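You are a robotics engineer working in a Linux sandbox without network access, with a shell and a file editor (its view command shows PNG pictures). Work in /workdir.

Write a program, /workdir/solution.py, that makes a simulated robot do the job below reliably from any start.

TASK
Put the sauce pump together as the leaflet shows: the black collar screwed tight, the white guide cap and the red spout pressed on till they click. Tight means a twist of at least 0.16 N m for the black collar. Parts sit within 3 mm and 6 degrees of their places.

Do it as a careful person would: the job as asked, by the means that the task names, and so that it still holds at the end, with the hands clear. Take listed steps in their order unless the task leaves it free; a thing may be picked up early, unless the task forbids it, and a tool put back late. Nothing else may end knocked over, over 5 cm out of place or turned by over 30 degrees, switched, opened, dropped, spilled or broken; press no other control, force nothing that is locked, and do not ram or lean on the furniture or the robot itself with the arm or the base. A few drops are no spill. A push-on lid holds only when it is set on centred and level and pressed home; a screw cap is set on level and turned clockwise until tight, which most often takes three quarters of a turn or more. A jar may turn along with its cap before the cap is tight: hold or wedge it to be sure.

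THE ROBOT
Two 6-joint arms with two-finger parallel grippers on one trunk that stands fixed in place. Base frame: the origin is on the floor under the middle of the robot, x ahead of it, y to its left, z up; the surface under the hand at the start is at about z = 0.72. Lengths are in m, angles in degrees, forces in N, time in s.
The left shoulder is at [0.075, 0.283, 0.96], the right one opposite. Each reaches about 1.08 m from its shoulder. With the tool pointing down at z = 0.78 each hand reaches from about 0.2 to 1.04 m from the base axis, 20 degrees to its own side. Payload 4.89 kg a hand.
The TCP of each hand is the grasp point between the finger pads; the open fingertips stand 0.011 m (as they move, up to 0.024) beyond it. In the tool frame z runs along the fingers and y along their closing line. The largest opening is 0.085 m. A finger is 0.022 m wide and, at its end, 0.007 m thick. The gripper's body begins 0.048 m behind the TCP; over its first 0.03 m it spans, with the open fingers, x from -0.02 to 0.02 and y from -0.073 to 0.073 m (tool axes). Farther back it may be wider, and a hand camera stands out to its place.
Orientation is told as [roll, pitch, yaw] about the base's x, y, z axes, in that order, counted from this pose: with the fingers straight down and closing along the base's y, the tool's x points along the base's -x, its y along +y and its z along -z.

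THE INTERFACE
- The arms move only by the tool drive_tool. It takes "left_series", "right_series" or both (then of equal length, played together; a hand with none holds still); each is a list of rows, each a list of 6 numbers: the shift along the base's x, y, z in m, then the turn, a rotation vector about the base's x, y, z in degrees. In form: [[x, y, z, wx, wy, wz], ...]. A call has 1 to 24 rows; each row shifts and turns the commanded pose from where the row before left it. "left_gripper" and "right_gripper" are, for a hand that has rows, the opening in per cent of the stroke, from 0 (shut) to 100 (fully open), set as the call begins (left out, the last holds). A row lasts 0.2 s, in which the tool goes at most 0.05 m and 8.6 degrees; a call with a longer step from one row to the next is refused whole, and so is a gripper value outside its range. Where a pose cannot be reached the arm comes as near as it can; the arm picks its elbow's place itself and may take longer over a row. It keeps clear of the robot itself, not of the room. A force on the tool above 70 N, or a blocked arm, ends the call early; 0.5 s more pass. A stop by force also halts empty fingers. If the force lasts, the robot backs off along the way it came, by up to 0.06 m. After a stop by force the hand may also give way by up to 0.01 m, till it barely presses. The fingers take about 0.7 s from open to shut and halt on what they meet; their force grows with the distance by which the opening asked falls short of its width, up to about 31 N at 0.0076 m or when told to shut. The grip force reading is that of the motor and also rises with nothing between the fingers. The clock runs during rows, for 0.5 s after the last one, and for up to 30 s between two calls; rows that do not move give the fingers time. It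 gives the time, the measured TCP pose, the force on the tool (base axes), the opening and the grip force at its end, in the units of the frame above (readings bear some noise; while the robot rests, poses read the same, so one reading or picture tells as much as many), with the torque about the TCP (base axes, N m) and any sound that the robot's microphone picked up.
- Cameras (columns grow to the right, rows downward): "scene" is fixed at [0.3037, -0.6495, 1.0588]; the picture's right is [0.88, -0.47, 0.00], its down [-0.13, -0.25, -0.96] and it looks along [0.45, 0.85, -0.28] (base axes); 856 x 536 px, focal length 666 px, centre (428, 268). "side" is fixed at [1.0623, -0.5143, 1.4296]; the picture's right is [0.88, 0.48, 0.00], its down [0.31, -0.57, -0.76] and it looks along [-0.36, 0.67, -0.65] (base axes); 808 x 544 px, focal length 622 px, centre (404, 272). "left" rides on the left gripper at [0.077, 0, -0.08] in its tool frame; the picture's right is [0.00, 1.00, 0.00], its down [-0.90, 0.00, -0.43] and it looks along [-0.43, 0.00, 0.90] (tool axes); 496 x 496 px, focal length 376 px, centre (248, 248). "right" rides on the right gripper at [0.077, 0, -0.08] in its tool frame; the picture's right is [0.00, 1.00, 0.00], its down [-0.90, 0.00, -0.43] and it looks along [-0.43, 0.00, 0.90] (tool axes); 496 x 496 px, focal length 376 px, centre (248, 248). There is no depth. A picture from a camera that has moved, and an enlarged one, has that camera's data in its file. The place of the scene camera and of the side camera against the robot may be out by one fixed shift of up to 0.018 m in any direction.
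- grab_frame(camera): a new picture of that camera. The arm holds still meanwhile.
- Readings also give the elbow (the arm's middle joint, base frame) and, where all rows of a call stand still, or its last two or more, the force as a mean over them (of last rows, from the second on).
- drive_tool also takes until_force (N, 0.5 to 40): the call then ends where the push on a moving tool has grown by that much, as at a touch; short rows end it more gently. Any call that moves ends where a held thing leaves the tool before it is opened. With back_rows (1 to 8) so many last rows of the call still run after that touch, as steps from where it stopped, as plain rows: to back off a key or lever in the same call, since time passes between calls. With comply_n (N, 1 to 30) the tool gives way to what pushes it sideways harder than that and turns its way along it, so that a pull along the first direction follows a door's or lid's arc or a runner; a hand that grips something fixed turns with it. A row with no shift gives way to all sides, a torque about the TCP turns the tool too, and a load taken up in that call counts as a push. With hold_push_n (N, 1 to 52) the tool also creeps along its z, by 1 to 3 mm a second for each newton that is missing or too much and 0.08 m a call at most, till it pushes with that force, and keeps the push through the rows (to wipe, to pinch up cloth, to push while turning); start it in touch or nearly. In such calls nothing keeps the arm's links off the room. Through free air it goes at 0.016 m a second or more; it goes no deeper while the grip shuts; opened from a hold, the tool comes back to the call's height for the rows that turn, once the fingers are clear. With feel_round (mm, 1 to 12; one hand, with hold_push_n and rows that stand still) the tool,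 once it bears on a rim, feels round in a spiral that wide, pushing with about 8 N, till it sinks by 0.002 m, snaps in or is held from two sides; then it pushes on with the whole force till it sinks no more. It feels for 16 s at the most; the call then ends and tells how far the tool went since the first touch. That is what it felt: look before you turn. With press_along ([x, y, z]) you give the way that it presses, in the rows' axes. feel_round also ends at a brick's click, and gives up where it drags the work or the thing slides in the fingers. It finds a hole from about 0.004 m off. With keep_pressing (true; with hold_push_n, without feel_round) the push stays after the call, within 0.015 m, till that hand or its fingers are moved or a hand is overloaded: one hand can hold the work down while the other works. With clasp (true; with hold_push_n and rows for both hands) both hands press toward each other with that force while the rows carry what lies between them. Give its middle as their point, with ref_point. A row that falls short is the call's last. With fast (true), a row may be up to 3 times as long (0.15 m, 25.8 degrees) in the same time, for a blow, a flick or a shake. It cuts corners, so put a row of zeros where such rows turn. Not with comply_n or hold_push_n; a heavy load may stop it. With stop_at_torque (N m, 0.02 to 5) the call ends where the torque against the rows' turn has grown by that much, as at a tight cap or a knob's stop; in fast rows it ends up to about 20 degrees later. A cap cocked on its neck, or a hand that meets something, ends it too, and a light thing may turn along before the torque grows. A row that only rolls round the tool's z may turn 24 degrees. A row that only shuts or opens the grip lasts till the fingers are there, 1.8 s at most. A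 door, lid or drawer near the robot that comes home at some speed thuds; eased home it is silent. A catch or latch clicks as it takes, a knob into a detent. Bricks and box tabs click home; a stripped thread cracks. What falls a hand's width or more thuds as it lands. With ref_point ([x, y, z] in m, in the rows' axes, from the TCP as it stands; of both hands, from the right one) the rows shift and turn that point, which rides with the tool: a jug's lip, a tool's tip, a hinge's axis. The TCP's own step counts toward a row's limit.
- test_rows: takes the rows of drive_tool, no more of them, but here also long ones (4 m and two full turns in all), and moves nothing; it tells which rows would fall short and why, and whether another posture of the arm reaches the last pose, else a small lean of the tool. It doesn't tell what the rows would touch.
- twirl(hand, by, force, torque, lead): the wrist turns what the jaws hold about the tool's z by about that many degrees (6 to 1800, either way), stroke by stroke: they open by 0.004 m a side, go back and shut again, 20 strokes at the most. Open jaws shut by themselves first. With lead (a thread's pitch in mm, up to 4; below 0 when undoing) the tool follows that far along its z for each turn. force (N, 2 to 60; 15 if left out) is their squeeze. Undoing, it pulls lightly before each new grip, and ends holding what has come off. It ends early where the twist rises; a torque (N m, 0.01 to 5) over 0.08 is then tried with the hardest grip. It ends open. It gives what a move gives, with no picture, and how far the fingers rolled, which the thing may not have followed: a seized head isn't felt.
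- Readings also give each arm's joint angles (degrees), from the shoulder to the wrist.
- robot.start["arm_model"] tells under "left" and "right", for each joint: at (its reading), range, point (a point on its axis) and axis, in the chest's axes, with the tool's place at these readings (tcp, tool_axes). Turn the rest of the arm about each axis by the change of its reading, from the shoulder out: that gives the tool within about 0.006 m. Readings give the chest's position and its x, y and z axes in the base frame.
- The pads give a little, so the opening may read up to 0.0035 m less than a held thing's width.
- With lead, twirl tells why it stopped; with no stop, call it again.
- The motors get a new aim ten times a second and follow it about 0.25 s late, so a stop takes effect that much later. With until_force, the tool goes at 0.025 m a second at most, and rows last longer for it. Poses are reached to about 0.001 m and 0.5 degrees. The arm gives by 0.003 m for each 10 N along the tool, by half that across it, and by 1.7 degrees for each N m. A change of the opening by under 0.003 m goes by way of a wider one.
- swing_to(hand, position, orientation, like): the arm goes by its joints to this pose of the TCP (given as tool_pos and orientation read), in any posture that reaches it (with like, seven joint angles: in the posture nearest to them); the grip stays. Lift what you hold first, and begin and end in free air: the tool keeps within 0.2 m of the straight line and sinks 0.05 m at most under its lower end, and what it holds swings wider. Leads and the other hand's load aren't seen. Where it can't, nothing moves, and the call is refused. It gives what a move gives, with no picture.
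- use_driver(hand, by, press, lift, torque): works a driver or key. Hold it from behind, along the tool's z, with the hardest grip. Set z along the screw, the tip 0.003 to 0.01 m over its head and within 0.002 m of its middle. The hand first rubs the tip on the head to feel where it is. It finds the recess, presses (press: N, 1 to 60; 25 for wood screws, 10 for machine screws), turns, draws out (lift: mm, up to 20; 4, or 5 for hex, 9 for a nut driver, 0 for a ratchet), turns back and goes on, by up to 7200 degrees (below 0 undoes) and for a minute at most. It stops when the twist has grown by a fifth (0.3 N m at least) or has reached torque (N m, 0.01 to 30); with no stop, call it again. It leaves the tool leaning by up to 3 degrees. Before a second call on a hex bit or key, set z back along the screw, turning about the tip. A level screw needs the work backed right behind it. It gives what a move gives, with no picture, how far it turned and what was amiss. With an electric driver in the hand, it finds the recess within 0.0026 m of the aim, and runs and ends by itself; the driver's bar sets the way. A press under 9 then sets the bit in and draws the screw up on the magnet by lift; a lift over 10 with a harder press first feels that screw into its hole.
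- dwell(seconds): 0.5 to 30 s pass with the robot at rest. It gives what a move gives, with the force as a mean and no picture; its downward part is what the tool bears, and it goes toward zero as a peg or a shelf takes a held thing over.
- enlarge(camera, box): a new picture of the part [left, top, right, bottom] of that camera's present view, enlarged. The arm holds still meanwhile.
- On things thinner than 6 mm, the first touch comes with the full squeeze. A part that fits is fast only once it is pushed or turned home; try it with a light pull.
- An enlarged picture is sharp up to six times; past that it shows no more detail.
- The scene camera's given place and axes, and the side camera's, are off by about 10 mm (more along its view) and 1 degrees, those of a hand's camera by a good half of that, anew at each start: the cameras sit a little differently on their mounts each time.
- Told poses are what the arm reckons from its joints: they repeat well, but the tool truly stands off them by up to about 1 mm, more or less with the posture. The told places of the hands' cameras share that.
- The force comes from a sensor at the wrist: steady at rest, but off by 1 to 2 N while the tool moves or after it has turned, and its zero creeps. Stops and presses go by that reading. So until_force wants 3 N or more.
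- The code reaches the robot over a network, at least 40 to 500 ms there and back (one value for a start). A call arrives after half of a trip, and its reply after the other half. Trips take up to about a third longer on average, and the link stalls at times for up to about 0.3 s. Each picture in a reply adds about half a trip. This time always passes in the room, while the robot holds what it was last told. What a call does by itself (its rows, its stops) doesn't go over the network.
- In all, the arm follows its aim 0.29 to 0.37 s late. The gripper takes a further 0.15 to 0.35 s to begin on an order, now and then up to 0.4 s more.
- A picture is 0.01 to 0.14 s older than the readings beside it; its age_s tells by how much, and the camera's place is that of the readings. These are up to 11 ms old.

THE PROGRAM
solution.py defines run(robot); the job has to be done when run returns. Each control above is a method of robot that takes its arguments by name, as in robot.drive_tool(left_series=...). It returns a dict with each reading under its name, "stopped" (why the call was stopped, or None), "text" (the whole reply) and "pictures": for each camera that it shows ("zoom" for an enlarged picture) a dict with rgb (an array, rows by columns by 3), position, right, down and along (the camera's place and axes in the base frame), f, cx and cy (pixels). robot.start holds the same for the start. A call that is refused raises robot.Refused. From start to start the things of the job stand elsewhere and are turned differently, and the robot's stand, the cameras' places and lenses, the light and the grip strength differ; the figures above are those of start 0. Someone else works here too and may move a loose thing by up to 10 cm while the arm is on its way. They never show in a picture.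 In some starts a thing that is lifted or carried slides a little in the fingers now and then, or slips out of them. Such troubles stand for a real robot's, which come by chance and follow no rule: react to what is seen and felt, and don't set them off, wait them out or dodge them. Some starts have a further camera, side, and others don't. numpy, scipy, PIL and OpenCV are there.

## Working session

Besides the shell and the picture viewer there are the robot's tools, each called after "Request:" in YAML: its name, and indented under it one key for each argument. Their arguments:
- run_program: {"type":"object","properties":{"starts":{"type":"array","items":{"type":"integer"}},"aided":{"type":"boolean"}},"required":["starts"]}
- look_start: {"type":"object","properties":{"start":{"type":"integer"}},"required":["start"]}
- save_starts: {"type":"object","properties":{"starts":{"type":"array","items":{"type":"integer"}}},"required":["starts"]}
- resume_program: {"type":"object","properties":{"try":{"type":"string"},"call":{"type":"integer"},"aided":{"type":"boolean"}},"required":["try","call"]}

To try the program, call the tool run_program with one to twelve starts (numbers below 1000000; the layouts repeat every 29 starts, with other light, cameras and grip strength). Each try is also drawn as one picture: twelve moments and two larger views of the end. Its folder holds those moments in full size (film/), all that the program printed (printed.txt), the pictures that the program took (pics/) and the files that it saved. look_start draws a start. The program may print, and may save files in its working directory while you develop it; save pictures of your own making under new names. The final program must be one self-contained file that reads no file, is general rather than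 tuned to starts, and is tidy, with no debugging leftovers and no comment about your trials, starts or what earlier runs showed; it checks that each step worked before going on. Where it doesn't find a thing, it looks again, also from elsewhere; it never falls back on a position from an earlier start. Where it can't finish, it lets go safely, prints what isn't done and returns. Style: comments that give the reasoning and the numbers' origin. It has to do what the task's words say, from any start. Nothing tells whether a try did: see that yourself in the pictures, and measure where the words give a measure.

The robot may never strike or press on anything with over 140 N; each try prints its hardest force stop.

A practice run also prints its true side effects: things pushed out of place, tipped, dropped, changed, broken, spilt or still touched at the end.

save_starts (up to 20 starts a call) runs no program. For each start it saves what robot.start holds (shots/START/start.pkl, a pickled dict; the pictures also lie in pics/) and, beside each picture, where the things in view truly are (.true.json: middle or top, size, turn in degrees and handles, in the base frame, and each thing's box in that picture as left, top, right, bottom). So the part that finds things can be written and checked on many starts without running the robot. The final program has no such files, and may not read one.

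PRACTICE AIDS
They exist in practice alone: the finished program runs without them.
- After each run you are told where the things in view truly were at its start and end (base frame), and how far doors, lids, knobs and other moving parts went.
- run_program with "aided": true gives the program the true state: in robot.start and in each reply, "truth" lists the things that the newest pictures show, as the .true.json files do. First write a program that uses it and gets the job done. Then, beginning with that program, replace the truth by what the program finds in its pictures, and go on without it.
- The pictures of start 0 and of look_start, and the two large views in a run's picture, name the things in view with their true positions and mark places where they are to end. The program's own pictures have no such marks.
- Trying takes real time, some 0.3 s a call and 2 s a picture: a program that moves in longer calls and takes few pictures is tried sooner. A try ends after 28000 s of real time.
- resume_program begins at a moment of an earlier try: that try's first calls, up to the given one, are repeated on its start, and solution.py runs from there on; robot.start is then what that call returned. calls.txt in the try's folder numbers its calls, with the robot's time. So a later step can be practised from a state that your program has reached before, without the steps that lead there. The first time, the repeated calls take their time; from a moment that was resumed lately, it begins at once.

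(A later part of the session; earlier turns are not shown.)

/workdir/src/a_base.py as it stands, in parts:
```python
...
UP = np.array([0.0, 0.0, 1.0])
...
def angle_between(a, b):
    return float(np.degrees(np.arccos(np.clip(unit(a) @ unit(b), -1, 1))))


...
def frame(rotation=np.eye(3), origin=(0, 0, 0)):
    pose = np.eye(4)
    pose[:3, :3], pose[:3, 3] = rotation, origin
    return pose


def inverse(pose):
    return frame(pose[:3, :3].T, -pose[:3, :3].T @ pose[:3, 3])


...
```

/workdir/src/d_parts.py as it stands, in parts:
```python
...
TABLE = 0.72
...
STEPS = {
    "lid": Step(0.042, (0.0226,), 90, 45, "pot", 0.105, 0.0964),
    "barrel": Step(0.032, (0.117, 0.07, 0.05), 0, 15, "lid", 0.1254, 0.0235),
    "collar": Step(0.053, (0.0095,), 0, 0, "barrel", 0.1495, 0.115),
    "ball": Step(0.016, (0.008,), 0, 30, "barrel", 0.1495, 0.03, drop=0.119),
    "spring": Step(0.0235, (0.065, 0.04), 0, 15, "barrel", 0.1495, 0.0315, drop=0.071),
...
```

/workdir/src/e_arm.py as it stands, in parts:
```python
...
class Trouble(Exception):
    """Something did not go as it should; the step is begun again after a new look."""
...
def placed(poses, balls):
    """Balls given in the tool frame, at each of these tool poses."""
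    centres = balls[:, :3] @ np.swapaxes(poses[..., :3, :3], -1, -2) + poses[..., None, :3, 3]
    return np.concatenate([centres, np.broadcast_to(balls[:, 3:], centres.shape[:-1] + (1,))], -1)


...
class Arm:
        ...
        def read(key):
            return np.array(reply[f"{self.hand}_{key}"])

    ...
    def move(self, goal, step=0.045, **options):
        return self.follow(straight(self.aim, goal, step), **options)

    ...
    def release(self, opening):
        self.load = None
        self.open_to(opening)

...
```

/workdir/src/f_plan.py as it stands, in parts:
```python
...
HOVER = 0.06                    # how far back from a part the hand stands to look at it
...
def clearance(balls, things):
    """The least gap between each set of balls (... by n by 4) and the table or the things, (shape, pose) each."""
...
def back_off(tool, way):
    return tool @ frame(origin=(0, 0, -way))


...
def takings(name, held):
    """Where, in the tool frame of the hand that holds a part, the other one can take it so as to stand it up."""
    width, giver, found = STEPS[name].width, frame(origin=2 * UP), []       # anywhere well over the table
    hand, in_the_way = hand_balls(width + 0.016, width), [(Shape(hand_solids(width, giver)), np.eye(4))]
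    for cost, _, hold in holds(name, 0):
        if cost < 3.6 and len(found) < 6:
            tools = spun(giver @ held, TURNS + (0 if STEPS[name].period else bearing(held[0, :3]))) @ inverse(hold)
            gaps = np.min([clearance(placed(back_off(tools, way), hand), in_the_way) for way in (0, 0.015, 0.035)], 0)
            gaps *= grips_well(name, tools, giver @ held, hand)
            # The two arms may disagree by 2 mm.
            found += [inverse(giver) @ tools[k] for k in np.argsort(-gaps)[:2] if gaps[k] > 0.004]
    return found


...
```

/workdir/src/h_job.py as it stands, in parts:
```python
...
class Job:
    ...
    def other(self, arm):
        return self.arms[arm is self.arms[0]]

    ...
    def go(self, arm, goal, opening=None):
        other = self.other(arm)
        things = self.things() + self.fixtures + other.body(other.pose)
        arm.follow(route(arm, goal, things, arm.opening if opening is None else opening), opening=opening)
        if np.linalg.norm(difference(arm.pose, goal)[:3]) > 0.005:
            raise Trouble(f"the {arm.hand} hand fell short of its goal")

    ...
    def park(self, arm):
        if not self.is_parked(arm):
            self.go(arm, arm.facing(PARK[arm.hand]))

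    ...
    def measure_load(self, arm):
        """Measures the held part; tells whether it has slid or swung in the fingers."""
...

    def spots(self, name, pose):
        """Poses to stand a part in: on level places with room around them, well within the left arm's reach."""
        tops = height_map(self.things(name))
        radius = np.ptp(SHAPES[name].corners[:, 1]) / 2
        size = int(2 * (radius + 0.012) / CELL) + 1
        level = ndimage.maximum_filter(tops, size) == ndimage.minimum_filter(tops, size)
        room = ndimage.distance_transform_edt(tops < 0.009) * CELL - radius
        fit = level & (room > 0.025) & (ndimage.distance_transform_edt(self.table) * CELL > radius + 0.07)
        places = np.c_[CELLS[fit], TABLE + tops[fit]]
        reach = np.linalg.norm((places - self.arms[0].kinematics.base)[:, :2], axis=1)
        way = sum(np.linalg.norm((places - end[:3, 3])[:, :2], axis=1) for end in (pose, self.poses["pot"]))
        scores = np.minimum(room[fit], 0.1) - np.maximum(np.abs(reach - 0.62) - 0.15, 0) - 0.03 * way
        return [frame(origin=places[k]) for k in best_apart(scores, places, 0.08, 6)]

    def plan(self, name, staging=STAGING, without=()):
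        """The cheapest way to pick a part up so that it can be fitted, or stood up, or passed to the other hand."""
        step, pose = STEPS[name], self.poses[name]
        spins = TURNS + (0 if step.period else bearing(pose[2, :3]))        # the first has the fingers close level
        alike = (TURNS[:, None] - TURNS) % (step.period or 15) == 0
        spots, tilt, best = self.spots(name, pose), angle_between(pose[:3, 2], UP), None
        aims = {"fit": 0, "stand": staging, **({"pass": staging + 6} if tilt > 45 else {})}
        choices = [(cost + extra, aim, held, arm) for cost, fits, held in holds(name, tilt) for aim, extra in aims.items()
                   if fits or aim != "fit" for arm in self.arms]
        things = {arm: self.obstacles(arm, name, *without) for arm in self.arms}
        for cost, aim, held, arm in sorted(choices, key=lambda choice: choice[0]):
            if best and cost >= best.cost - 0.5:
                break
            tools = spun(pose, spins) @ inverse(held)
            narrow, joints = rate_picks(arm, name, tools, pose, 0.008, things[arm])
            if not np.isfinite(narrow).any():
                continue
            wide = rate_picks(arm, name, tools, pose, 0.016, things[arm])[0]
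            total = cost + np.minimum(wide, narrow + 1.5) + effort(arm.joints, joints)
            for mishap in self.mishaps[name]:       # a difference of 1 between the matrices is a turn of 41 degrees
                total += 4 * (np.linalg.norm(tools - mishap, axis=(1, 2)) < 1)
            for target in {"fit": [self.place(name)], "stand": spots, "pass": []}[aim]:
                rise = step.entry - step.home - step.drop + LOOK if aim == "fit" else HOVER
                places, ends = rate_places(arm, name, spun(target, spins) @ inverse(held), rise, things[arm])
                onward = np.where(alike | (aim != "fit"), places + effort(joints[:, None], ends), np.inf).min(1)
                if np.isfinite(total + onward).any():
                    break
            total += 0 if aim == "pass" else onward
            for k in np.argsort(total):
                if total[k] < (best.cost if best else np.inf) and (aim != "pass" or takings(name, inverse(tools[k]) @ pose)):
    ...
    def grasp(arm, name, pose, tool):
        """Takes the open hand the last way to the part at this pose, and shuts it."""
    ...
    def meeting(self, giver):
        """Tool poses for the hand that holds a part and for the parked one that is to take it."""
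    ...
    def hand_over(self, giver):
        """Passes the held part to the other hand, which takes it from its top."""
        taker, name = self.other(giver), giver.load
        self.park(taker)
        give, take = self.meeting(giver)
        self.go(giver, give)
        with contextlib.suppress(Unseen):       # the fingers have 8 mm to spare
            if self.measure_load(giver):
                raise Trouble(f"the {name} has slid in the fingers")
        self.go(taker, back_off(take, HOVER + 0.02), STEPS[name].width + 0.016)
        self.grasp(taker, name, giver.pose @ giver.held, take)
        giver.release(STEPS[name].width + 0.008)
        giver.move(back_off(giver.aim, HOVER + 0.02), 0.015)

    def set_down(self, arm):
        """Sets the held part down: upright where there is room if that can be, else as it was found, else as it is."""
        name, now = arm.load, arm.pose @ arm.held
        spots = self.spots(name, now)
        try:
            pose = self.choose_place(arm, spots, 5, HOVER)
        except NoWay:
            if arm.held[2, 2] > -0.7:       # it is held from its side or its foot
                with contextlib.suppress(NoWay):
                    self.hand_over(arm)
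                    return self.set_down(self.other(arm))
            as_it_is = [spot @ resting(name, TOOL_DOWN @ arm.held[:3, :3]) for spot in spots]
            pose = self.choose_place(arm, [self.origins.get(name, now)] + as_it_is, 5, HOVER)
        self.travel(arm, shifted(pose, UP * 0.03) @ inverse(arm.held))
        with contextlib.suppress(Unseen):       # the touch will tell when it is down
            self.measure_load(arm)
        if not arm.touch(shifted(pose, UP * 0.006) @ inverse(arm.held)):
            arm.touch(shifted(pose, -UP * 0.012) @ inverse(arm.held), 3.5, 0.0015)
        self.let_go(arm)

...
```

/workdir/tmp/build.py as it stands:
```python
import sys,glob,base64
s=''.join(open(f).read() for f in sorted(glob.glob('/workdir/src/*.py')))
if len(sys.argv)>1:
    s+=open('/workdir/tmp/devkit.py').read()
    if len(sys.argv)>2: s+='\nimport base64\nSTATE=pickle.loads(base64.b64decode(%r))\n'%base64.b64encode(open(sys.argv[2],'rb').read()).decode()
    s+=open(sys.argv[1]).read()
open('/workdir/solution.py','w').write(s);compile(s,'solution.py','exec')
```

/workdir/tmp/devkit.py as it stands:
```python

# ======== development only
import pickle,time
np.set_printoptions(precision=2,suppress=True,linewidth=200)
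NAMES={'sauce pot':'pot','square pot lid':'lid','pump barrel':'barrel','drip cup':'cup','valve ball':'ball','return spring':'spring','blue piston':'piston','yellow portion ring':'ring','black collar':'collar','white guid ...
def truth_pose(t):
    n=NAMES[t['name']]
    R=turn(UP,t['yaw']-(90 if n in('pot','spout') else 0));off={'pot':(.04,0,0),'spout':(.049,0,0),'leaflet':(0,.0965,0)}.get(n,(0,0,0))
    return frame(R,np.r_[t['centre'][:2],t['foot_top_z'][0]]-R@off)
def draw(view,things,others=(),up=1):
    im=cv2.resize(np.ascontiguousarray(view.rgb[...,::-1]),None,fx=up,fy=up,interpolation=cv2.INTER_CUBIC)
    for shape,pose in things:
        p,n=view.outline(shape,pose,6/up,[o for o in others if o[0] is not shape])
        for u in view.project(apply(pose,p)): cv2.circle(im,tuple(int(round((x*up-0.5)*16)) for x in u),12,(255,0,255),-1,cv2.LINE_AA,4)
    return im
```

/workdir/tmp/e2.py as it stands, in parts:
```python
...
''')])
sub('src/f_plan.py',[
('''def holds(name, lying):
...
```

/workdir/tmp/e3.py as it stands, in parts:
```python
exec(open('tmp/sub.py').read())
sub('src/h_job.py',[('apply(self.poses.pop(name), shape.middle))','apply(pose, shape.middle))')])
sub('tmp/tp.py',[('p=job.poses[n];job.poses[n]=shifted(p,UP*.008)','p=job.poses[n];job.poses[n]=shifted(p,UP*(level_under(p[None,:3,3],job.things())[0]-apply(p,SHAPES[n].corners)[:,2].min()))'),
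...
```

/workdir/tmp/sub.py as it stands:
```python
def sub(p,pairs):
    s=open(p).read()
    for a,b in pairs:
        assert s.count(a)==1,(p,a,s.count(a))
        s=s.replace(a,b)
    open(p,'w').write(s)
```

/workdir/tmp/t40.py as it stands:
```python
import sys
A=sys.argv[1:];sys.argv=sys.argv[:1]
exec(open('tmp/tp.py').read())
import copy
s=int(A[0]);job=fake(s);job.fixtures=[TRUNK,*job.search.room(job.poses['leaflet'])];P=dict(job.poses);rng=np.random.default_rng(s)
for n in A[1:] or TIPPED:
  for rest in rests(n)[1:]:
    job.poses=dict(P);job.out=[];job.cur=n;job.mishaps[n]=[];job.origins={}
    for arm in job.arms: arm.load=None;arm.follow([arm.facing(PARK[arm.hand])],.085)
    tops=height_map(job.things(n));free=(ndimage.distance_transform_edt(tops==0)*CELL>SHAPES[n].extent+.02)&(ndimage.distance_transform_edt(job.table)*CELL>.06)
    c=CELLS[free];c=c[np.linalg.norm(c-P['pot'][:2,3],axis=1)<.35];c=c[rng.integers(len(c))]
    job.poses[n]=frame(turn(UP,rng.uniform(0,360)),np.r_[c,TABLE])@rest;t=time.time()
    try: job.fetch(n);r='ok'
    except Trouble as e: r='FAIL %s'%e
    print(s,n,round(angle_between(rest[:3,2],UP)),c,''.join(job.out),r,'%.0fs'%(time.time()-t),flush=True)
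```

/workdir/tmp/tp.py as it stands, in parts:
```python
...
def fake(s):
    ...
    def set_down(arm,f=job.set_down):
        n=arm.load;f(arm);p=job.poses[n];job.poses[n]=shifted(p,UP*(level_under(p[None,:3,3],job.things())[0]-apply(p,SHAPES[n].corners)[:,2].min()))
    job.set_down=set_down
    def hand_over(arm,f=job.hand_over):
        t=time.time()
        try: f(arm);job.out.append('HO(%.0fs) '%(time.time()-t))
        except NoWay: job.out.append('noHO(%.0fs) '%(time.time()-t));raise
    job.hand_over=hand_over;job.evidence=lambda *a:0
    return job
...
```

```bash
cd /workdir; cat > /tmp/e1.py <<'EOF'
exec(open('tmp/sub.py').read())
sub('src/f_plan.py',[('''        if cost < 3.6 and len(found) < 6:
''','''        stands = clearance(placed(frame(origin=TABLE * UP) @ inverse(hold), hand), ()) > 0.0012
        if cost < 3.6 and stands and len(found) < 6:
''')])
sub('src/h_job.py',[('''    def spots(self, name, pose):
        """Poses to stand a part in: on level places with room around them, well within the left arm's reach."""
''','''    def spots(self, arm, name, pose):
        """Poses to stand a part in: on level places with room around them, handy for this arm and for the left one."""
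'''),
('''        reach = np.linalg.norm((places - self.arms[0].kinematics.base)[:, :2], axis=1)
''','''        awkward = np.max([np.abs(np.linalg.norm((places - one.kinematics.base)[:, :2], axis=1) - 0.62) - 0.15
                          for one in (arm, self.arms[0])], 0)
'''),
('''np.maximum(np.abs(reach - 0.62) - 0.15, 0) - 0.03 * way''','''np.maximum(awkward, 0) - 0.03 * way'''),
('''        spots, tilt, best = self.spots(name, pose), angle_between(pose[:3, 2], UP), None
''','''        spots, tilt, best = {arm: self.spots(arm, name, pose) for arm in self.arms}, angle_between(pose[:3, 2], UP), None
'''),
('''"stand": spots, "pass"''','''"stand": spots[arm], "pass"'''),
('''        """Passes the held part to the other hand, which takes it from its top."""
        taker, name = self.other(giver), giver.load
        self.park(taker)
        give, take = self.meeting(giver)
        self.go(giver, give)
        with contextlib.suppress(Unseen):       # the fingers have 8 mm to spare
            if self.measure_load(giver):
                raise Trouble(f"the {name} has slid in the fingers")
        self.go(taker, back_off(take, HOVER + 0.02), STEPS[name].width + 0.016)
        self.grasp(taker, name, giver.pose @ giver.held, take)
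        giver.release(STEPS[name].width + 0.008)
        giver.move(back_off(giver.aim, HOVER + 0.02), 0.015)
''','''        """Passes the held part to the other hand, which takes it from its top. Tells whether there was a way."""
        taker, name = self.other(giver), giver.load
        try:
            self.park(taker)
            give, take = self.meeting(giver)
            self.go(giver, give)
            with contextlib.suppress(Unseen):       # the fingers have 8 mm to spare
                if self.measure_load(giver):
                    raise Trouble(f"the {name} has slid in the fingers")
            self.go(taker, back_off(take, HOVER + 0.02), STEPS[name].width + 0.016)
        except NoWay:
            return False
        self.grasp(taker, name, giver.pose @ giver.held, take)
        giver.release(STEPS[name].width + 0.008)
        giver.move(back_off(giver.aim, HOVER + 0.02), 0.015)
        return True
'''),
('''        spots = self.spots(name, now)
''','''        spots = self.spots(arm, name, now)
'''),
('''            if arm.held[2, 2] > -0.7:       # it is held from its side or its foot
                with contextlib.suppress(NoWay):
                    self.hand_over(arm)
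                    return self.set_down(self.other(arm))
''','''            if arm.held[2, 2] > -0.7 and self.hand_over(arm):       # it was held from its side or its foot
                return self.set_down(self.other(arm))
''')])
sub('tmp/tp.py',[('''        try: f(arm);job.out.append('HO(%.0fs) '%(time.time()-t))
        except NoWay: job.out.append('noHO(%.0fs) '%(time.time()-t));raise
''','''        r=f(arm);job.out.append('%s(%.0fs) '%('HO' if r else 'noHO',time.time()-t));return r
'''),
('''        n=arm.load;f(arm);p=job.poses[n]''','''        n=arm.load;f(arm);p=job.poses[n]''')])
EOF
python3 /tmp/e1.py; cat tmp/dev.py | head -20; export OMP_NUM_THREADS=1 OPENBLAS_NUM_THREADS=1; (timeout 550 python3 tmp/t40.py 0 > /tmp/o0.txt 2>&1 &) ; timeout 550 python3 tmp/t40.py 3 > /tmp/o3.txt 2>&1; sleep 5; cat /tmp/o0.txt /tmp/o3.txt
```

```text
import glob,pickle,sys,time
for f in sorted(glob.glob('/workdir/src/*.py')): exec(compile(open(f).read(),f,'exec'))
sys.path.insert(0,'/workdir/tmp')
from mont import mont
np.set_printoptions(precision=2,suppress=True,linewidth=170)
def load(s):
    D=pickle.load(open(f'/workdir/data/s{s}.pkl','rb'))
    for v in D['views']: v['pic']['rgb']=cv2.imdecode(v['pic']['rgb'],1)
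    return D
def draw(view,things,up=1,pix=4,others=()):
    im=cv2.resize(np.ascontiguousarray(view.rgb[...,::-1]),None,fx=up,fy=up,interpolation=cv2.INTER_CUBIC)
    for shape,pose in things:
        p,n=view.outline(shape,pose,pix,[o for o in others if o[0] is not shape])
        for u in view.project(apply(pose,p)):
            cv2.circle(im,tuple(int(round((x*up-0.5)*16)) for x in u),12,(255,0,255),-1,cv2.LINE_AA,4)
    return im
def fit_dims(make,P,free,inst,sig=0.001,reach=0.001,rounds=3,verbose=True):
    """inst: list of dict(views,pose,freedom,expected,others)"""
    P=dict(P);P0=dict(P)
    for it in range(rounds):
0 barrel 87 [0.62 0.2 ] l30/7 l0/1  ok 9s
0 collar 90 [ 0.95 -0.11]  FAIL no hand can get at the collar 36s
0 collar 180 [0.61 0.09] l180/10 HO(3s) l0/1  ok 11s
0 spring 90 [0.6  0.12] r30/9 l0/0  ok 12s
0 piston 90 [0.63 0.23] r30/7 l0/0  ok 8s
0 piston 98 [0.64 0.15] l45/8 l0/0  ok 7s
0 cap 90 [0.94 0.26] l135/13 HO(4s) l0/1  ok 15s
0 cap 180 [ 1.02 -0.03] r135/16 HO(3s) l0/1  ok 11s
3 barrel 87 [ 1.12 -0.01]  FAIL no hand can get at the barrel 8s
3 collar 90 [0.68 0.13] l150/12 HO(3s) l0/1  ok 21s
3 collar 180 [1.11 0.04]  FAIL no hand can get at the collar 1s
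3 spring 90 [ 1.09 -0.01]  FAIL no hand can get at the spring 7s
3 piston 90 [ 1.09 -0.03]  FAIL no hand can get at the piston 6s
3 piston 98 [1.08 0.01]  FAIL no hand can get at the piston 6s
3 cap 90 [0.65 0.18] r150/13 HO(3s) l0/2  ok 22s
3 cap 180 [0.68 0.12] l180/11 HO(2s) l0/2  ok 10s
3 ring 90 [0.95 0.13]  FAIL no hand can get at the ring 18s
3 cup 90 [ 1.06 -0.05]  FAIL no hand can get at the cup 4s
3 cup 180 [1.1  0.03]  FAIL no hand can get at the cup 2s
3 spout 90 [1.13 0.  ]  FAIL no hand can get at the spout 6s
3 spout 90 [1.1  0.01]  FAIL no hand can get at the spout 6s
3 spout 176 [ 1.11 -0.01]  FAIL no hand can get at the spout 4s
```

```bash
cd /workdir; cat /tmp/o0.txt | tail -7; cat tmp/devrun.py; cat tmp/devdrop_tail.py; for s in 42 44 34 41 32 46; do echo == $s; ls runs/024_start$s/state_* | xargs -n1 basename | tr '\n' ' '; echo; grep -n -E "DROPPED|LANDED" runs/024_start$s/log.txt | cut -c1-170; done
```

```text
0 collar 90 [ 0.95 -0.11]  FAIL no hand can get at the collar 36s
0 collar 180 [0.61 0.09] l180/10 HO(3s) l0/1  ok 11s
0 spring 90 [0.6  0.12] r30/9 l0/0  ok 12s
0 piston 90 [0.63 0.23] r30/7 l0/0  ok 8s
0 piston 98 [0.64 0.15] l45/8 l0/0  ok 7s
0 cap 90 [0.94 0.26] l135/13 HO(4s) l0/1  ok 15s
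0 cap 180 [ 1.02 -0.03] r135/16 HO(3s) l0/1  ok 11s
# ======== logging harness
BORE=False
LOG=open('log.txt','w');TRUTH={};COUNT=[0];ROBOT=[None]
import builtins,traceback
def log(*a): builtins.print('#%d t%.0f'%(ROBOT[0].n,ROBOT[0].t),*a,file=LOG,flush=True)
def print(*a): builtins.print('#%d t%.0f'%(ROBOT[0].n,ROBOT[0].t),*a);log('PRINT',*a)
class Logged:
    def __init__(s,robot): s.robot=robot;s.start=robot.start;s.Refused=robot.Refused;s.n=0;s.t=0;ROBOT[0]=s
    def __getattr__(s,k):
        f=getattr(s.robot,k)
        def call(**a):
            if s.t>2600: raise SystemError('time')
            r=f(**a);s.n+=1;s.t=r.get('t',s.t)
            if r.get('pictures'):
                for t in r.get('truth') or []: TRUTH[NAMES.get(t['name'],t['name'])]=dict(t,n=s.n)
            if k in('drive_tool','twirl','dwell'):
                h='right' if 'right_series' in a or a.get('hand')=='right' else 'left'
                extra={x:y for x,y in r.items() if not x.startswith(('left_','right_','chest','left joints','right joints')) and x not in('t','text','truth','pictures') and not x.startswith('stopped in') and y}
                opt={x:(round(y,1) if isinstance(y,float) else y) for x,y in a.items() if not x.endswith('series')}
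                log('   ',k[:5],h[0],len(a.get(h+'_series',[])),opt or '',r[h+'_tool_pos'],'F',r[h+'_ft_force'],'T',r[h+'_torque'],'o',r[h+'_opening'],{x:(y[:y.find(';')][-40:] if x=='stopped' and 'was asked' in y else y) for x,y in extra.items()} or '')
            return r
        return call
def wrapfit(f):
    def fit(self,name,pose,views,freedom,span,*a,**k):
        caller=[c for c in [x.name for x in traceback.extract_stack()][::-1] if c not in('measure','look_at','fit')][0]
        t0=time.process_time();p,share=f(self,name,pose,views,freedom,span,*a,**k);COUNT[0]+=1;tr=TRUTH.get(name);err=''
        if tr and tr['n']==self.robot.n:
            off={'pot':(.04,0,.0525),'spout':(.049,0,.0135)}.get(name,SHAPES[name].middle)
            err='ERR %s tilt %.0f true %s'%(((apply(p,off)-tr['centre'])*1e3).round(1),angle_between(p[:3,2],UP),tr['tilt'])
            if name in('pot','spout','lid'): err+=' yaw %.1f'%wrap(bearing(p[:3,0])-tr['yaw'],90)
        log('FIT f%03d %s %s share %.2f moved'%(COUNT[0],caller,name,share),(difference(pose,p)*[1e3,1e3,1e3,1,1,1]).round(1),'at',(p[:3,3]*1000).round(1),err,'%.1fs'%(time.process_time()-t0))
        if views:
            ims=[cv2.resize(draw(v,[(SHAPES[name],p)],self.things(name)),(496,496)) for v in views]
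            cv2.imwrite('f%03d_%s.jpg'%(COUNT[0],name),np.hstack(ims))
            pickle.dump(dict(name=name,pose=pose,found=p,share=share,freedom=freedom,span=span,truth=tr,poses=self.poses,loads=[(a.load,a.pose@a.held) for a in self.arms if a.load],
                views=[dict(tool=v.tool,pose=v.pose,f=v.f,centre=v.centre,rgb=cv2.imencode('.jpg',v.rgb,[1,95])[1],opening=v.opening) for v in views]),open('f%03d.pkl'%COUNT[0],'wb'))
        return p,share
    return fit
import sys
Job.fit=wrapfit(Job.fit)
def wraplook(f):
    def look(self,*a,**k):
        v=f(self,*a,**k);v.opening=self.opening;return v
    return look
Arm.look=wraplook(Arm.look)
def traced(name):
    f=getattr(Job,name)
    def g(self,*a,**k):
        if name=='fit_part': save(self,a[0]+str(self.robot.n))
        if name=='fit_part' and a[0] in('ball','spring') and a[0] not in self.lookouts and BORE:
            self.lookouts[a[0]]=self.lookouts['collar'];keep=dict(self.poses);log('EMPTY BORE');self.check(a[0]);self.poses=keep;del self.lookouts[a[0]]
        t0=time.process_time();r=f(self,*a,**k)
        if name=='plan':
            if sys._getframe(1).f_code.co_name=='fetch': log('PLAN',a[0],r and (r.arm.hand,'cost %.1f lean %.0f'%(r.cost,angle_between(-r.tool[:3,2],self.poses[a[0]][:3,2])),r.opening,r.direct),'%.1fs'%(time.process_time()-t0))
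        elif name=='survey':
            log('SURVEY %.0fs'%(time.process_time()-t0),{n:(None if n not in self.poses else ((apply(self.poses[n],{'pot':(.04,0,.0525),'spout':(.049,0,.0135)}.get(n,SHAPES[n].middle))-TRUTH[n]['centre'])*1e3).round().astype(int).tolist() if n in TRUTH else self.poses[n][:3,3].round(3).tolist()) for n in SHAPES if n!='leaflet'})
        elif name=='calibrate': log('CAL',[round(x.mount_share,2) for x in self.arms])
        elif name=='fit_part': log('DONE',a[0])
        elif name=='lower': log('LOWER',a[0].load,r,'rest %.1f'%((self.height(a[0].pose@a[0].held)-a[2])*1e3))
        elif name=='check': log('CHECK',a[0],r)
        else: log(name.upper(),*[x for x in a if isinstance(x,str)])
        return r
    setattr(Job,name,g)
for n in('plan','survey','calibrate','fit_part','set_down','drag','lower','check'): traced(n)
def save(job,tag):
    pickle.dump(dict(n=job.robot.n,model=MODEL,arms=[{k:v for k,v in vars(a).items() if k not in('robot','kinematics')} for a in job.arms],job={**{k:v for k,v in vars(job).items() if k not in('robot','arms')},'fixtures':[(getattr(s.solids[0],'half',None),s.solids[0].at,p) for s,p in job.fixtures],'lookouts':{n:(job.arms.index(a),p) for n,(a,p) in job.lookouts.items()}}),open('state_'+tag+'.pkl','wb'))
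def run(robot):
    global MODEL
    robot=Logged(robot);state=globals().get('STATE')
    if state:
        MODEL=state['model'];robot.n=state['n'];robot.start={**MODEL,**robot.dwell(seconds=.5)}
    else: MODEL={k:robot.start[k] for k in('arm_model','chest axes','chest position')}
    job=Job(robot)
    if state:
        vars(job).update(state['job']);job.prepare=lambda:None;job.fixtures=[(SMOKER if h is None else Shape([Box(-h,h,at)]),p) for h,at,p in job.fixtures];job.lookouts={n:(job.arms[a],p) for n,(a,p) in job.lookouts.items()}
        for a,d in zip(job.arms,state['arms']): vars(a).update(d)
    try: job.work()
    except Exception as e: traceback.print_exc(file=LOG);print('CRASH',repr(e)[:100])

# ======== practice drops
import zlib
DROP=dict(rng=None,plan=None,last=None)
def wrapfollow(f):
    def follow(self,poses,opening=None,**options):
        if DROP['rng'] is None:
            DROP['rng']=rng=np.random.default_rng(zlib.crc32(self.robot.start['pictures']['scene']['rgb'].tobytes()) if 'scene' in self.robot.start.get('pictures',{}) else 1)
            DROP['plan']={} if globals().get('STATE') else {n:('carry' if rng.random()<.7 else 'lower') for n in rng.choice(list(STEPS),NDROP,replace=False)}
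            log('DROPS',DROP['plan'])
        rng=DROP['rng'];name=self.load;caller=sys._getframe(1).f_code.co_name
        if name and DROP['plan'].get(name)=={'go':'carry','lower':'lower'}.get(caller,0):
            del DROP['plan'][name];k=int(rng.integers(1,len(poses)) if caller=='go' else rng.integers(1,12)) if len(poses)>1 else 1
            f(self,poses[:k],opening,**options);self.load=None;self.heard=''
            f(self,poses[k:k+3] or [self.aim],STEPS[name].width+.008);self.robot.dwell(seconds=1)
            DROP['last']=name;log('DROPPED',name,caller,k,len(poses),'from',(self.pose@self.held)[:3,3].round(3))
            raise Trouble(f'the {name} was let fall')
        return f(self,poses,opening,**options)
    return follow
Arm.follow=wrapfollow(Arm.follow)
def wrapsurvey(f):
    def survey(self):
        f(self);n=DROP['last']
        if n and n not in self.fitted:
            t=TRUTH.get(n);rel=None if t is None else apply(inverse(self.poses['pot']),t['centre']).round(3)
            log('LANDED',n,t and (t['centre'],'tilt',t['tilt'],'seen at',t['n'],'rel pot',rel.tolist()),'found',n in self.poses and (apply(self.poses[n],SHAPES[n].middle).round(3).tolist(),round(angle_between(self.poses[n][:3,2],UP))))
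            DROP['count']=DROP.get('count',0)+1 if DROP.get('who')==n else 1;DROP['who']=n
            if DROP['count']>=3: raise SystemError('gave up on '+n)
    return survey
Job.survey=wrapsurvey(Job.survey)
NDROP=5
== 42
state_ball176.pkl state_barrel140.pkl state_barrel86.pkl state_cap279.pkl state_collar145.pkl state_cup379.pkl state_lid25.pkl state_lid63.pkl state_piston259.pkl state_ring319.pkl state_ring355.pkl state_spout398.pkl state_spout434.pkl state_spout538.pkl state_spring196.pkl state_spring231.pkl 
32:#40 t115 DROPPED lid go 3 10 from [0.76 0.26 0.88]
49:#63 t166 LANDED lid ([0.747, 0.341, 0.742], 'tilt', 0, 'seen at', 63, 'rel pot', [0.007, -0.17, 0.022]) found ([0.75, 0.341, 0.741], 0)
116:#120 t306 DROPPED barrel lower 5 72 from [0.77 0.17 0.87]
130:#140 t351 LANDED barrel ([0.766, 0.172, 0.807], 'tilt', 0, 'seen at', 140, 'rel pot', [0.001, -0.001, 0.087]) found False
212:#209 t594 DROPPED spring go 2 10 from [0.68 0.09 0.89]
228:#231 t643 LANDED spring ([0.617, 0.055, 0.762], 'tilt', 0, 'seen at', 231, 'rel pot', [0.16, 0.105, 0.042]) found ([0.617, 0.055, 0.762], 2)
345:#332 t879 DROPPED ring go 4 10 from [0.78 0.12 0.95]
362:#355 t929 LANDED ring ([0.786, 0.063, 0.727], 'tilt', 0, 'seen at', 355, 'rel pot', [-0.01, 0.109, 0.007]) found ([0.786, 0.062, 0.727], 2)
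429:#411 t1066 DROPPED spout go 17 23 from [0.77 0.14 0.96]
446:#434 t1116 LANDED spout ([0.966, -0.023, 0.731], 'tilt', 176, 'seen at', 434, 'rel pot', [-0.183, 0.21, 0.011]) found ([0.962, -0.026, 0.735], 1)
562:#538 t1309 LANDED spout ([0.373, 0.42, 1.071], 'tilt', 161, 'seen at', 538, 'rel pot', [0.374, -0.277, 0.351]) found False
578:#560 t1371 LANDED spout ([0.938, 0.088, 1.077], 'tilt', 160, 'seen at', 560, 'rel pot', [-0.164, 0.096, 0.357]) found False
== 44
state_ball175.pkl state_barrel85.pkl state_cap285.pkl state_collar105.pkl state_collar142.pkl state_cup326.pkl state_lid25.pkl state_lid62.pkl state_piston241.pkl state_piston280.pkl state_ring306.pkl state_spout348.pkl state_spout387.pkl state_spout484.pkl state_spring196.pkl state_spring236.pkl 
32:#40 t120 DROPPED lid go 3 13 from [0.88 0.29 0.88]
48:#62 t172 LANDED lid ([0.898, 0.378, 0.742], 'tilt', 0, 'seen at', 62, 'rel pot', [0.113, -0.301, 0.022]) found ([0.898, 0.379, 0.741], 0)
117:#119 t331 DROPPED collar go 2 9 from [0.81 0.03 0.9 ]
134:#142 t384 LANDED collar ([0.845, -0.041, 0.729], 'tilt', 0, 'seen at', 142, 'rel pot', [-0.134, 0.044, 0.009]) found ([0.845, -0.04, 0.727], 1)
216:#213 t656 DROPPED spring lower 8 55 from [0.78 0.08 0.89]
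233:#236 t711 LANDED spring ([0.777, 0.08, 0.794], 'tilt', 0, 'seen at', 236, 'rel pot', [-0.002, -0.001, 0.074]) found ([1.152, 0.663, 0.761], 2)
258:#258 t778 DROPPED piston lower 4 57 from [0.78 0.08 0.9 ]
274:#280 t829 LANDED piston ([0.776, 0.079, 0.878], 'tilt', 0, 'seen at', 280, 'rel pot', [-0.002, 0.002, 0.158]) found False
379:#365 t1028 DROPPED spout lower 10 37 from [0.78 0.08 0.93]
395:#387 t1080 LANDED spout ([0.771, 0.295, 0.737], 'tilt', 172, 'seen at', 387, 'rel pot', [0.151, -0.153, 0.017]) found ([0.77, 0.298, 0.739], 2)
503:#484 t1270 LANDED spout ([0.373, 0.431, 1.084], 'tilt', 175, 'seen at', 484, 'rel pot', [0.534, 0.023, 0.365]) found False
519:#506 t1332 LANDED spout ([0.929, 0.081, 1.082], 'tilt', 155, 'seen at', 506, 'rel pot', [-0.112, -0.103, 0.363]) found False
== 34
state_barrel46.pkl state_collar119.pkl state_collar145.pkl state_collar84.pkl state_lid25.pkl 
99:#97 t248 DROPPED collar go 15 16 from [0.82 0.09 0.92]
115:#119 t299 LANDED collar ([0.786, 0.009, 0.744], 'tilt', 12, 'seen at', 119, 'rel pot', [0.094, 0.037, 0.024]) found False
137:#145 t379 LANDED collar ([0.786, 0.009, 0.744], 'tilt', 12, 'seen at', 145, 'rel pot', [0.094, 0.037, 0.024]) found False
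159:#171 t454 LANDED collar ([0.786, 0.009, 0.744], 'tilt', 12, 'seen at', 171, 'rel pot', [0.094, 0.037, 0.024]) found False
== 41
state_ball96.pkl state_barrel46.pkl state_cap273.pkl state_cap308.pkl state_collar66.pkl state_lid25.pkl state_piston177.pkl state_piston212.pkl state_ring333.pkl state_ring369.pkl state_ring397.pkl state_spring116.pkl state_spring151.pkl 
134:#129 t397 DROPPED spring go 3 13 from [ 0.73 -0.1   0.89]
150:#151 t444 LANDED spring ([0.688, -0.142, 0.77], 'tilt', 0, 'seen at', 151, 'rel pot', [0.036, 0.288, 0.05]) found ([0.688, -0.141, 0.77], 0)
194:#190 t532 DROPPED piston go 6 11 from [0.84 0.09 0.92]
210:#212 t579 LANDED piston ([0.751, -0.078, 0.733], 'tilt', 89, 'seen at', 212, 'rel pot', [0.007, 0.203, 0.013]) found ([0.749, -0.078, 0.732], 92)
296:#286 t761 DROPPED cap go 2 13 from [0.58 0.11 0.9 ]
312:#308 t808 LANDED cap ([0.514, 0.12, 0.726], 'tilt', 0, 'seen at', 308, 'rel pot', [0.306, 0.126, 0.006]) found ([0.514, 0.121, 0.727], 0)
359:#346 t896 DROPPED ring go 6 11 from [0.84 0.12 0.97]
376:#369 t946 LANDED ring ([0.822, 0.179, 0.835], 'tilt', 0, 'seen at', 369, 'rel pot', [0.054, -0.06, 0.115]) found False
400:#397 t1019 LANDED ring ([0.822, 0.179, 0.835], 'tilt', 0, 'seen at', 397, 'rel pot', [0.054, -0.06, 0.115]) found False
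424:#425 t1091 LANDED ring ([0.822, 0.179, 0.835], 'tilt', 0, 'seen at', 425, 'rel pot', [0.054, -0.06, 0.115]) found ([0.915, 0.176, 0.725], 1)
== 32
state_lid123.pkl state_lid153.pkl state_lid25.pkl state_lid56.pkl state_lid86.pkl 
81:#101 t336 DROPPED lid go 9 10 from [0.89 0.23 0.88]
97:#123 t393 LANDED lid ([0.885, 0.227, 0.839], 'tilt', 6, 'seen at', 123, 'rel pot', [-0.011, 0.008, 0.119]) found False
122:#153 t487 LANDED lid ([0.885, 0.227, 0.839], 'tilt', 6, 'seen at', 153, 'rel pot', [-0.009, 0.009, 0.119]) found ([0.888, 0.227, 0.835], 6)
147:#183 t584 LANDED lid ([0.885, 0.227, 0.839], 'tilt', 6, 'seen at', 183, 'rel pot', [-0.009, 0.011, 0.119]) found ([0.888, 0.227, 0.835], 6)
== 46
state_ball159.pkl state_ball198.pkl state_barrel46.pkl state_collar123.pkl state_collar66.pkl state_lid25.pkl state_spring203.pkl state_spring245.pkl state_spring291.pkl 
103:#101 t249 DROPPED collar lower 4 50 from [0.84 0.18 0.9 ]
119:#123 t298 LANDED collar ([0.839, 0.18, 0.853], 'tilt', 0, 'seen at', 123, 'rel pot', [-0.0, -0.0, 0.133]) found False
179:#176 t514 DROPPED ball lower 7 21 from [0.84 0.18 0.89]
195:#198 t561 LANDED ball ([0.839, 0.18, 0.758], 'tilt', 130, 'seen at', 198, 'rel pot', [0.0, -0.001, 0.038]) found ([1.249, 0.655, 0.728], 0)
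223:#223 t613 DROPPED spring lower 9 55 from [0.84 0.18 0.88]
239:#245 t659 LANDED spring ([0.977, 0.102, 0.731], 'tilt', 90, 'seen at', 245, 'rel pot', [-0.131, 0.091, 0.011]) found ([0.978, 0.104, 0.732], 90)
281:#291 t786 LANDED spring ([0.58, 0.385, 0.736], 'tilt', 99, 'seen at', 291, 'rel pot', [0.24, -0.225, 0.016]) found ([0.581, 0.386, 0.736], 97)
304:#320 t862 LANDED spring ([0.58, 0.385, 0.736], 'tilt', 99, 'seen at', 320, 'rel pot', [0.242, -0.224, 0.016]) found ([0.582, 0.387, 0.736], 98)
```

```bash
cd /workdir; python3 tmp/build.py tmp/devrun.py runs/024_start42/state_spout434.pkl; sed -n 430,438p runs/024_start42/calls.txt | cut -c1-150
```

```text
430 1107.9 s grab_frame
431 1110.8 s drive_tool
432 1110.9 s grab_frame
433 1116.1 s drive_tool
434 1116.2 s grab_frame
435 1136.6 s drive_tool
436 1138.0 s drive_tool
437 1143.6 s drive_tool
438 1144.6 s drive_tool
```

Request:
resume_program:
  try: "024_start42"
  call: 434
  aided: true

```text
start 42: the program ran to its end; ended at 1117 s after 1 calls; force stops 0; side effects: none; picture: runs/025_start42/film.png
truly, at the start (base frame, m): sauce pot middle [0.727, 0.169, 0.772], turned -85.0 degrees; square pot lid middle [0.738, 0.38, 0.742], turned -76.0 degrees; pump barrel middle [0.804, 0.577, 0.739], turned -169.0 degrees; drip cup middle [0.913, 0.292, 0.742], turned -166.0 degrees; valve ball middle [0.673, -0.1, 0.736], turned -32.0 degrees; return spring middle [0.613, 0.054, 0.762], turned -9.0 degrees; blue piston middle [0.643, -0.246, 0.761], turned 145.0 degrees; yellow portion ring middle [0.778, -0.015, 0.735], turned 18.0 degrees; black collar middle [0.71, 0.009, 0.737], turned -167.0 degrees; white guide cap middle [1.021, -0.211, 0.726], turned -158.0 degrees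; red spout middle [0.768, -0.235, 0.738], turned 47.0 degrees; pot lid board middle [0.761, 0.398, 0.736], turned -91.0 degrees; pump parts board middle [0.75, -0.085, 0.734], turned -90.0 degrees
truly, at the end (base frame, m): sauce pot middle [0.727, 0.169, 0.772], turned -86.0 degrees; square pot lid middle [0.766, 0.172, 0.831], turned -85.0 degrees; pump barrel middle [0.767, 0.172, 0.807], turned -79.0 degrees; drip cup middle [0.657, 0.164, 0.745], turned -123.0 degrees; valve ball middle [0.767, 0.172, 0.758], turned -13.0 degrees; return spring middle [0.768, 0.172, 0.794], turned 40.0 degrees; blue piston middle [0.767, 0.172, 0.878], turned -151.0 degrees; yellow portion ring middle [0.767, 0.172, 0.882], turned 53.0 degrees; black collar middle [0.766, 0.172, 0.844], turned -159.0 degrees; white guide cap middle [0.767, 0.172, 0.869], turned -82.0 degrees; red spout middle [0.966, -0.023, 0.731], turned -142.0 degrees; pump parts board middle [0.75, -0.085, 0.734], turned -90.0 degrees
#435 t1117 CRASH AttributeError("Can't get local object 'run.<locals>.<lambda>'")
```

```bash
cd /workdir; sed -i "s/if k not in('robot','arms')},'fixtures'/if k not in('robot','arms','prepare')},'fixtures'/" tmp/devrun.py; grep -c "'prepare')" tmp/devrun.py; python3 tmp/build.py tmp/devrun.py runs/024_start42/state_spout434.pkl; tail -5 runs/025_start42/log.txt
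```

```text
1
  File "solution.py", line 2115, in save
    pickle.dump(dict(n=job.robot.n,model=MODEL,arms=[{k:v for k,v in vars(a).items() if k not in('robot','kinematics')} for a in job.arms],job={**{k:v for k,v in vars(job).items() if k not in('robot','arms')},'fixtures':[(getattr(s.solids[0],'half',None),s.solids[0].at,p) for s,p in job.fixtures],'lookouts':{n:(job.arms.index(a),p) for n,(a,p) in job.lookouts.items()}}),open('state_'+tag+'.pkl','wb'))
    ~~~~~~~~~~~^^^^^^^^^^^^^^^^^^^^^^^^^^^^^^^^^^^^^^^^^^^^^^^^^^^^^^^^^^^^^^^^^^^^^^^^^^^^^^^^^^^^^^^^^^^^^^^^^^^^^^^^^^^^^^^^^^^^^^^^^^^^^^^^^^^^^^^^^^^^^^^^^^^^^^^^^^^^^^^^^^^^^^^^^^^^^^^^^^^^^^^^^^^^^^^^^^^^^^^^^^^^^^^^^^^^^^^^^^^^^^^^^^^^^^^^^^^^^^^^^^^^^^^^^^^^^^^^^^^^^^^^^^^^^^^^^^^^^^^^^^^^^^^^^^^^^^^^^^^^^^^^^^^^^^^^^^^^^^^^^^^^^^^^^^^^^^^^^^^^^^^^^^^^^^^^^^^^^^^^^^^^^^^^^^^^^^^^^^^^^^^^^^^^^
AttributeError: Can't get local object 'run.<locals>.<lambda>'
#435 t1117 PRINT CRASH AttributeError("Can't get local object 'run.<locals>.<lambda>'")
```

Request:
resume_program:
  try: "024_start42"
  call: 434
  aided: true

```text
start 42: the program ran to its end; ended at 1277 s after 54 calls; force stops 0; side effects: none; picture: runs/026_start42/film.png
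truly, at the start (base frame, m): sauce pot middle [0.727, 0.169, 0.772], turned -85.0 degrees; square pot lid middle [0.738, 0.38, 0.742], turned -76.0 degrees; pump barrel middle [0.804, 0.577, 0.739], turned -169.0 degrees; drip cup middle [0.913, 0.292, 0.742], turned -166.0 degrees; valve ball middle [0.673, -0.1, 0.736], turned -32.0 degrees; return spring middle [0.613, 0.054, 0.762], turned -9.0 degrees; blue piston middle [0.643, -0.246, 0.761], turned 145.0 degrees; yellow portion ring middle [0.778, -0.015, 0.735], turned 18.0 degrees; black collar middle [0.71, 0.009, 0.737], turned -167.0 degrees; white guide cap middle [1.021, -0.211, 0.726], turned -158.0 degrees; red spout middle [0.768, -0.235, 0.738], turned 47.0 degrees; pot lid board middle [0.761, 0.398, 0.736], turned -91.0 degrees; pump parts board middle [0.75, -0.085, 0.734], turned -90.0 degrees
truly, at the end (base frame, m): sauce pot middle [0.727, 0.169, 0.772], turned -86.0 degrees; square pot lid middle [0.766, 0.172, 0.831], turned -85.0 degrees; pump barrel middle [0.767, 0.172, 0.807], turned -79.0 degrees; drip cup middle [0.657, 0.164, 0.745], turned -123.0 degrees; blue piston middle [0.767, 0.172, 0.878], turned -151.0 degrees; yellow portion ring middle [0.767, 0.172, 0.882], turned 53.0 degrees; black collar middle [0.766, 0.172, 0.844], turned -159.0 degrees; white guide cap middle [0.767, 0.172, 0.869], turned -82.0 degrees; red spout middle [0.718, 0.168, 0.921], turned -85.0 degrees
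#488 t1277 The pump is put together.
```

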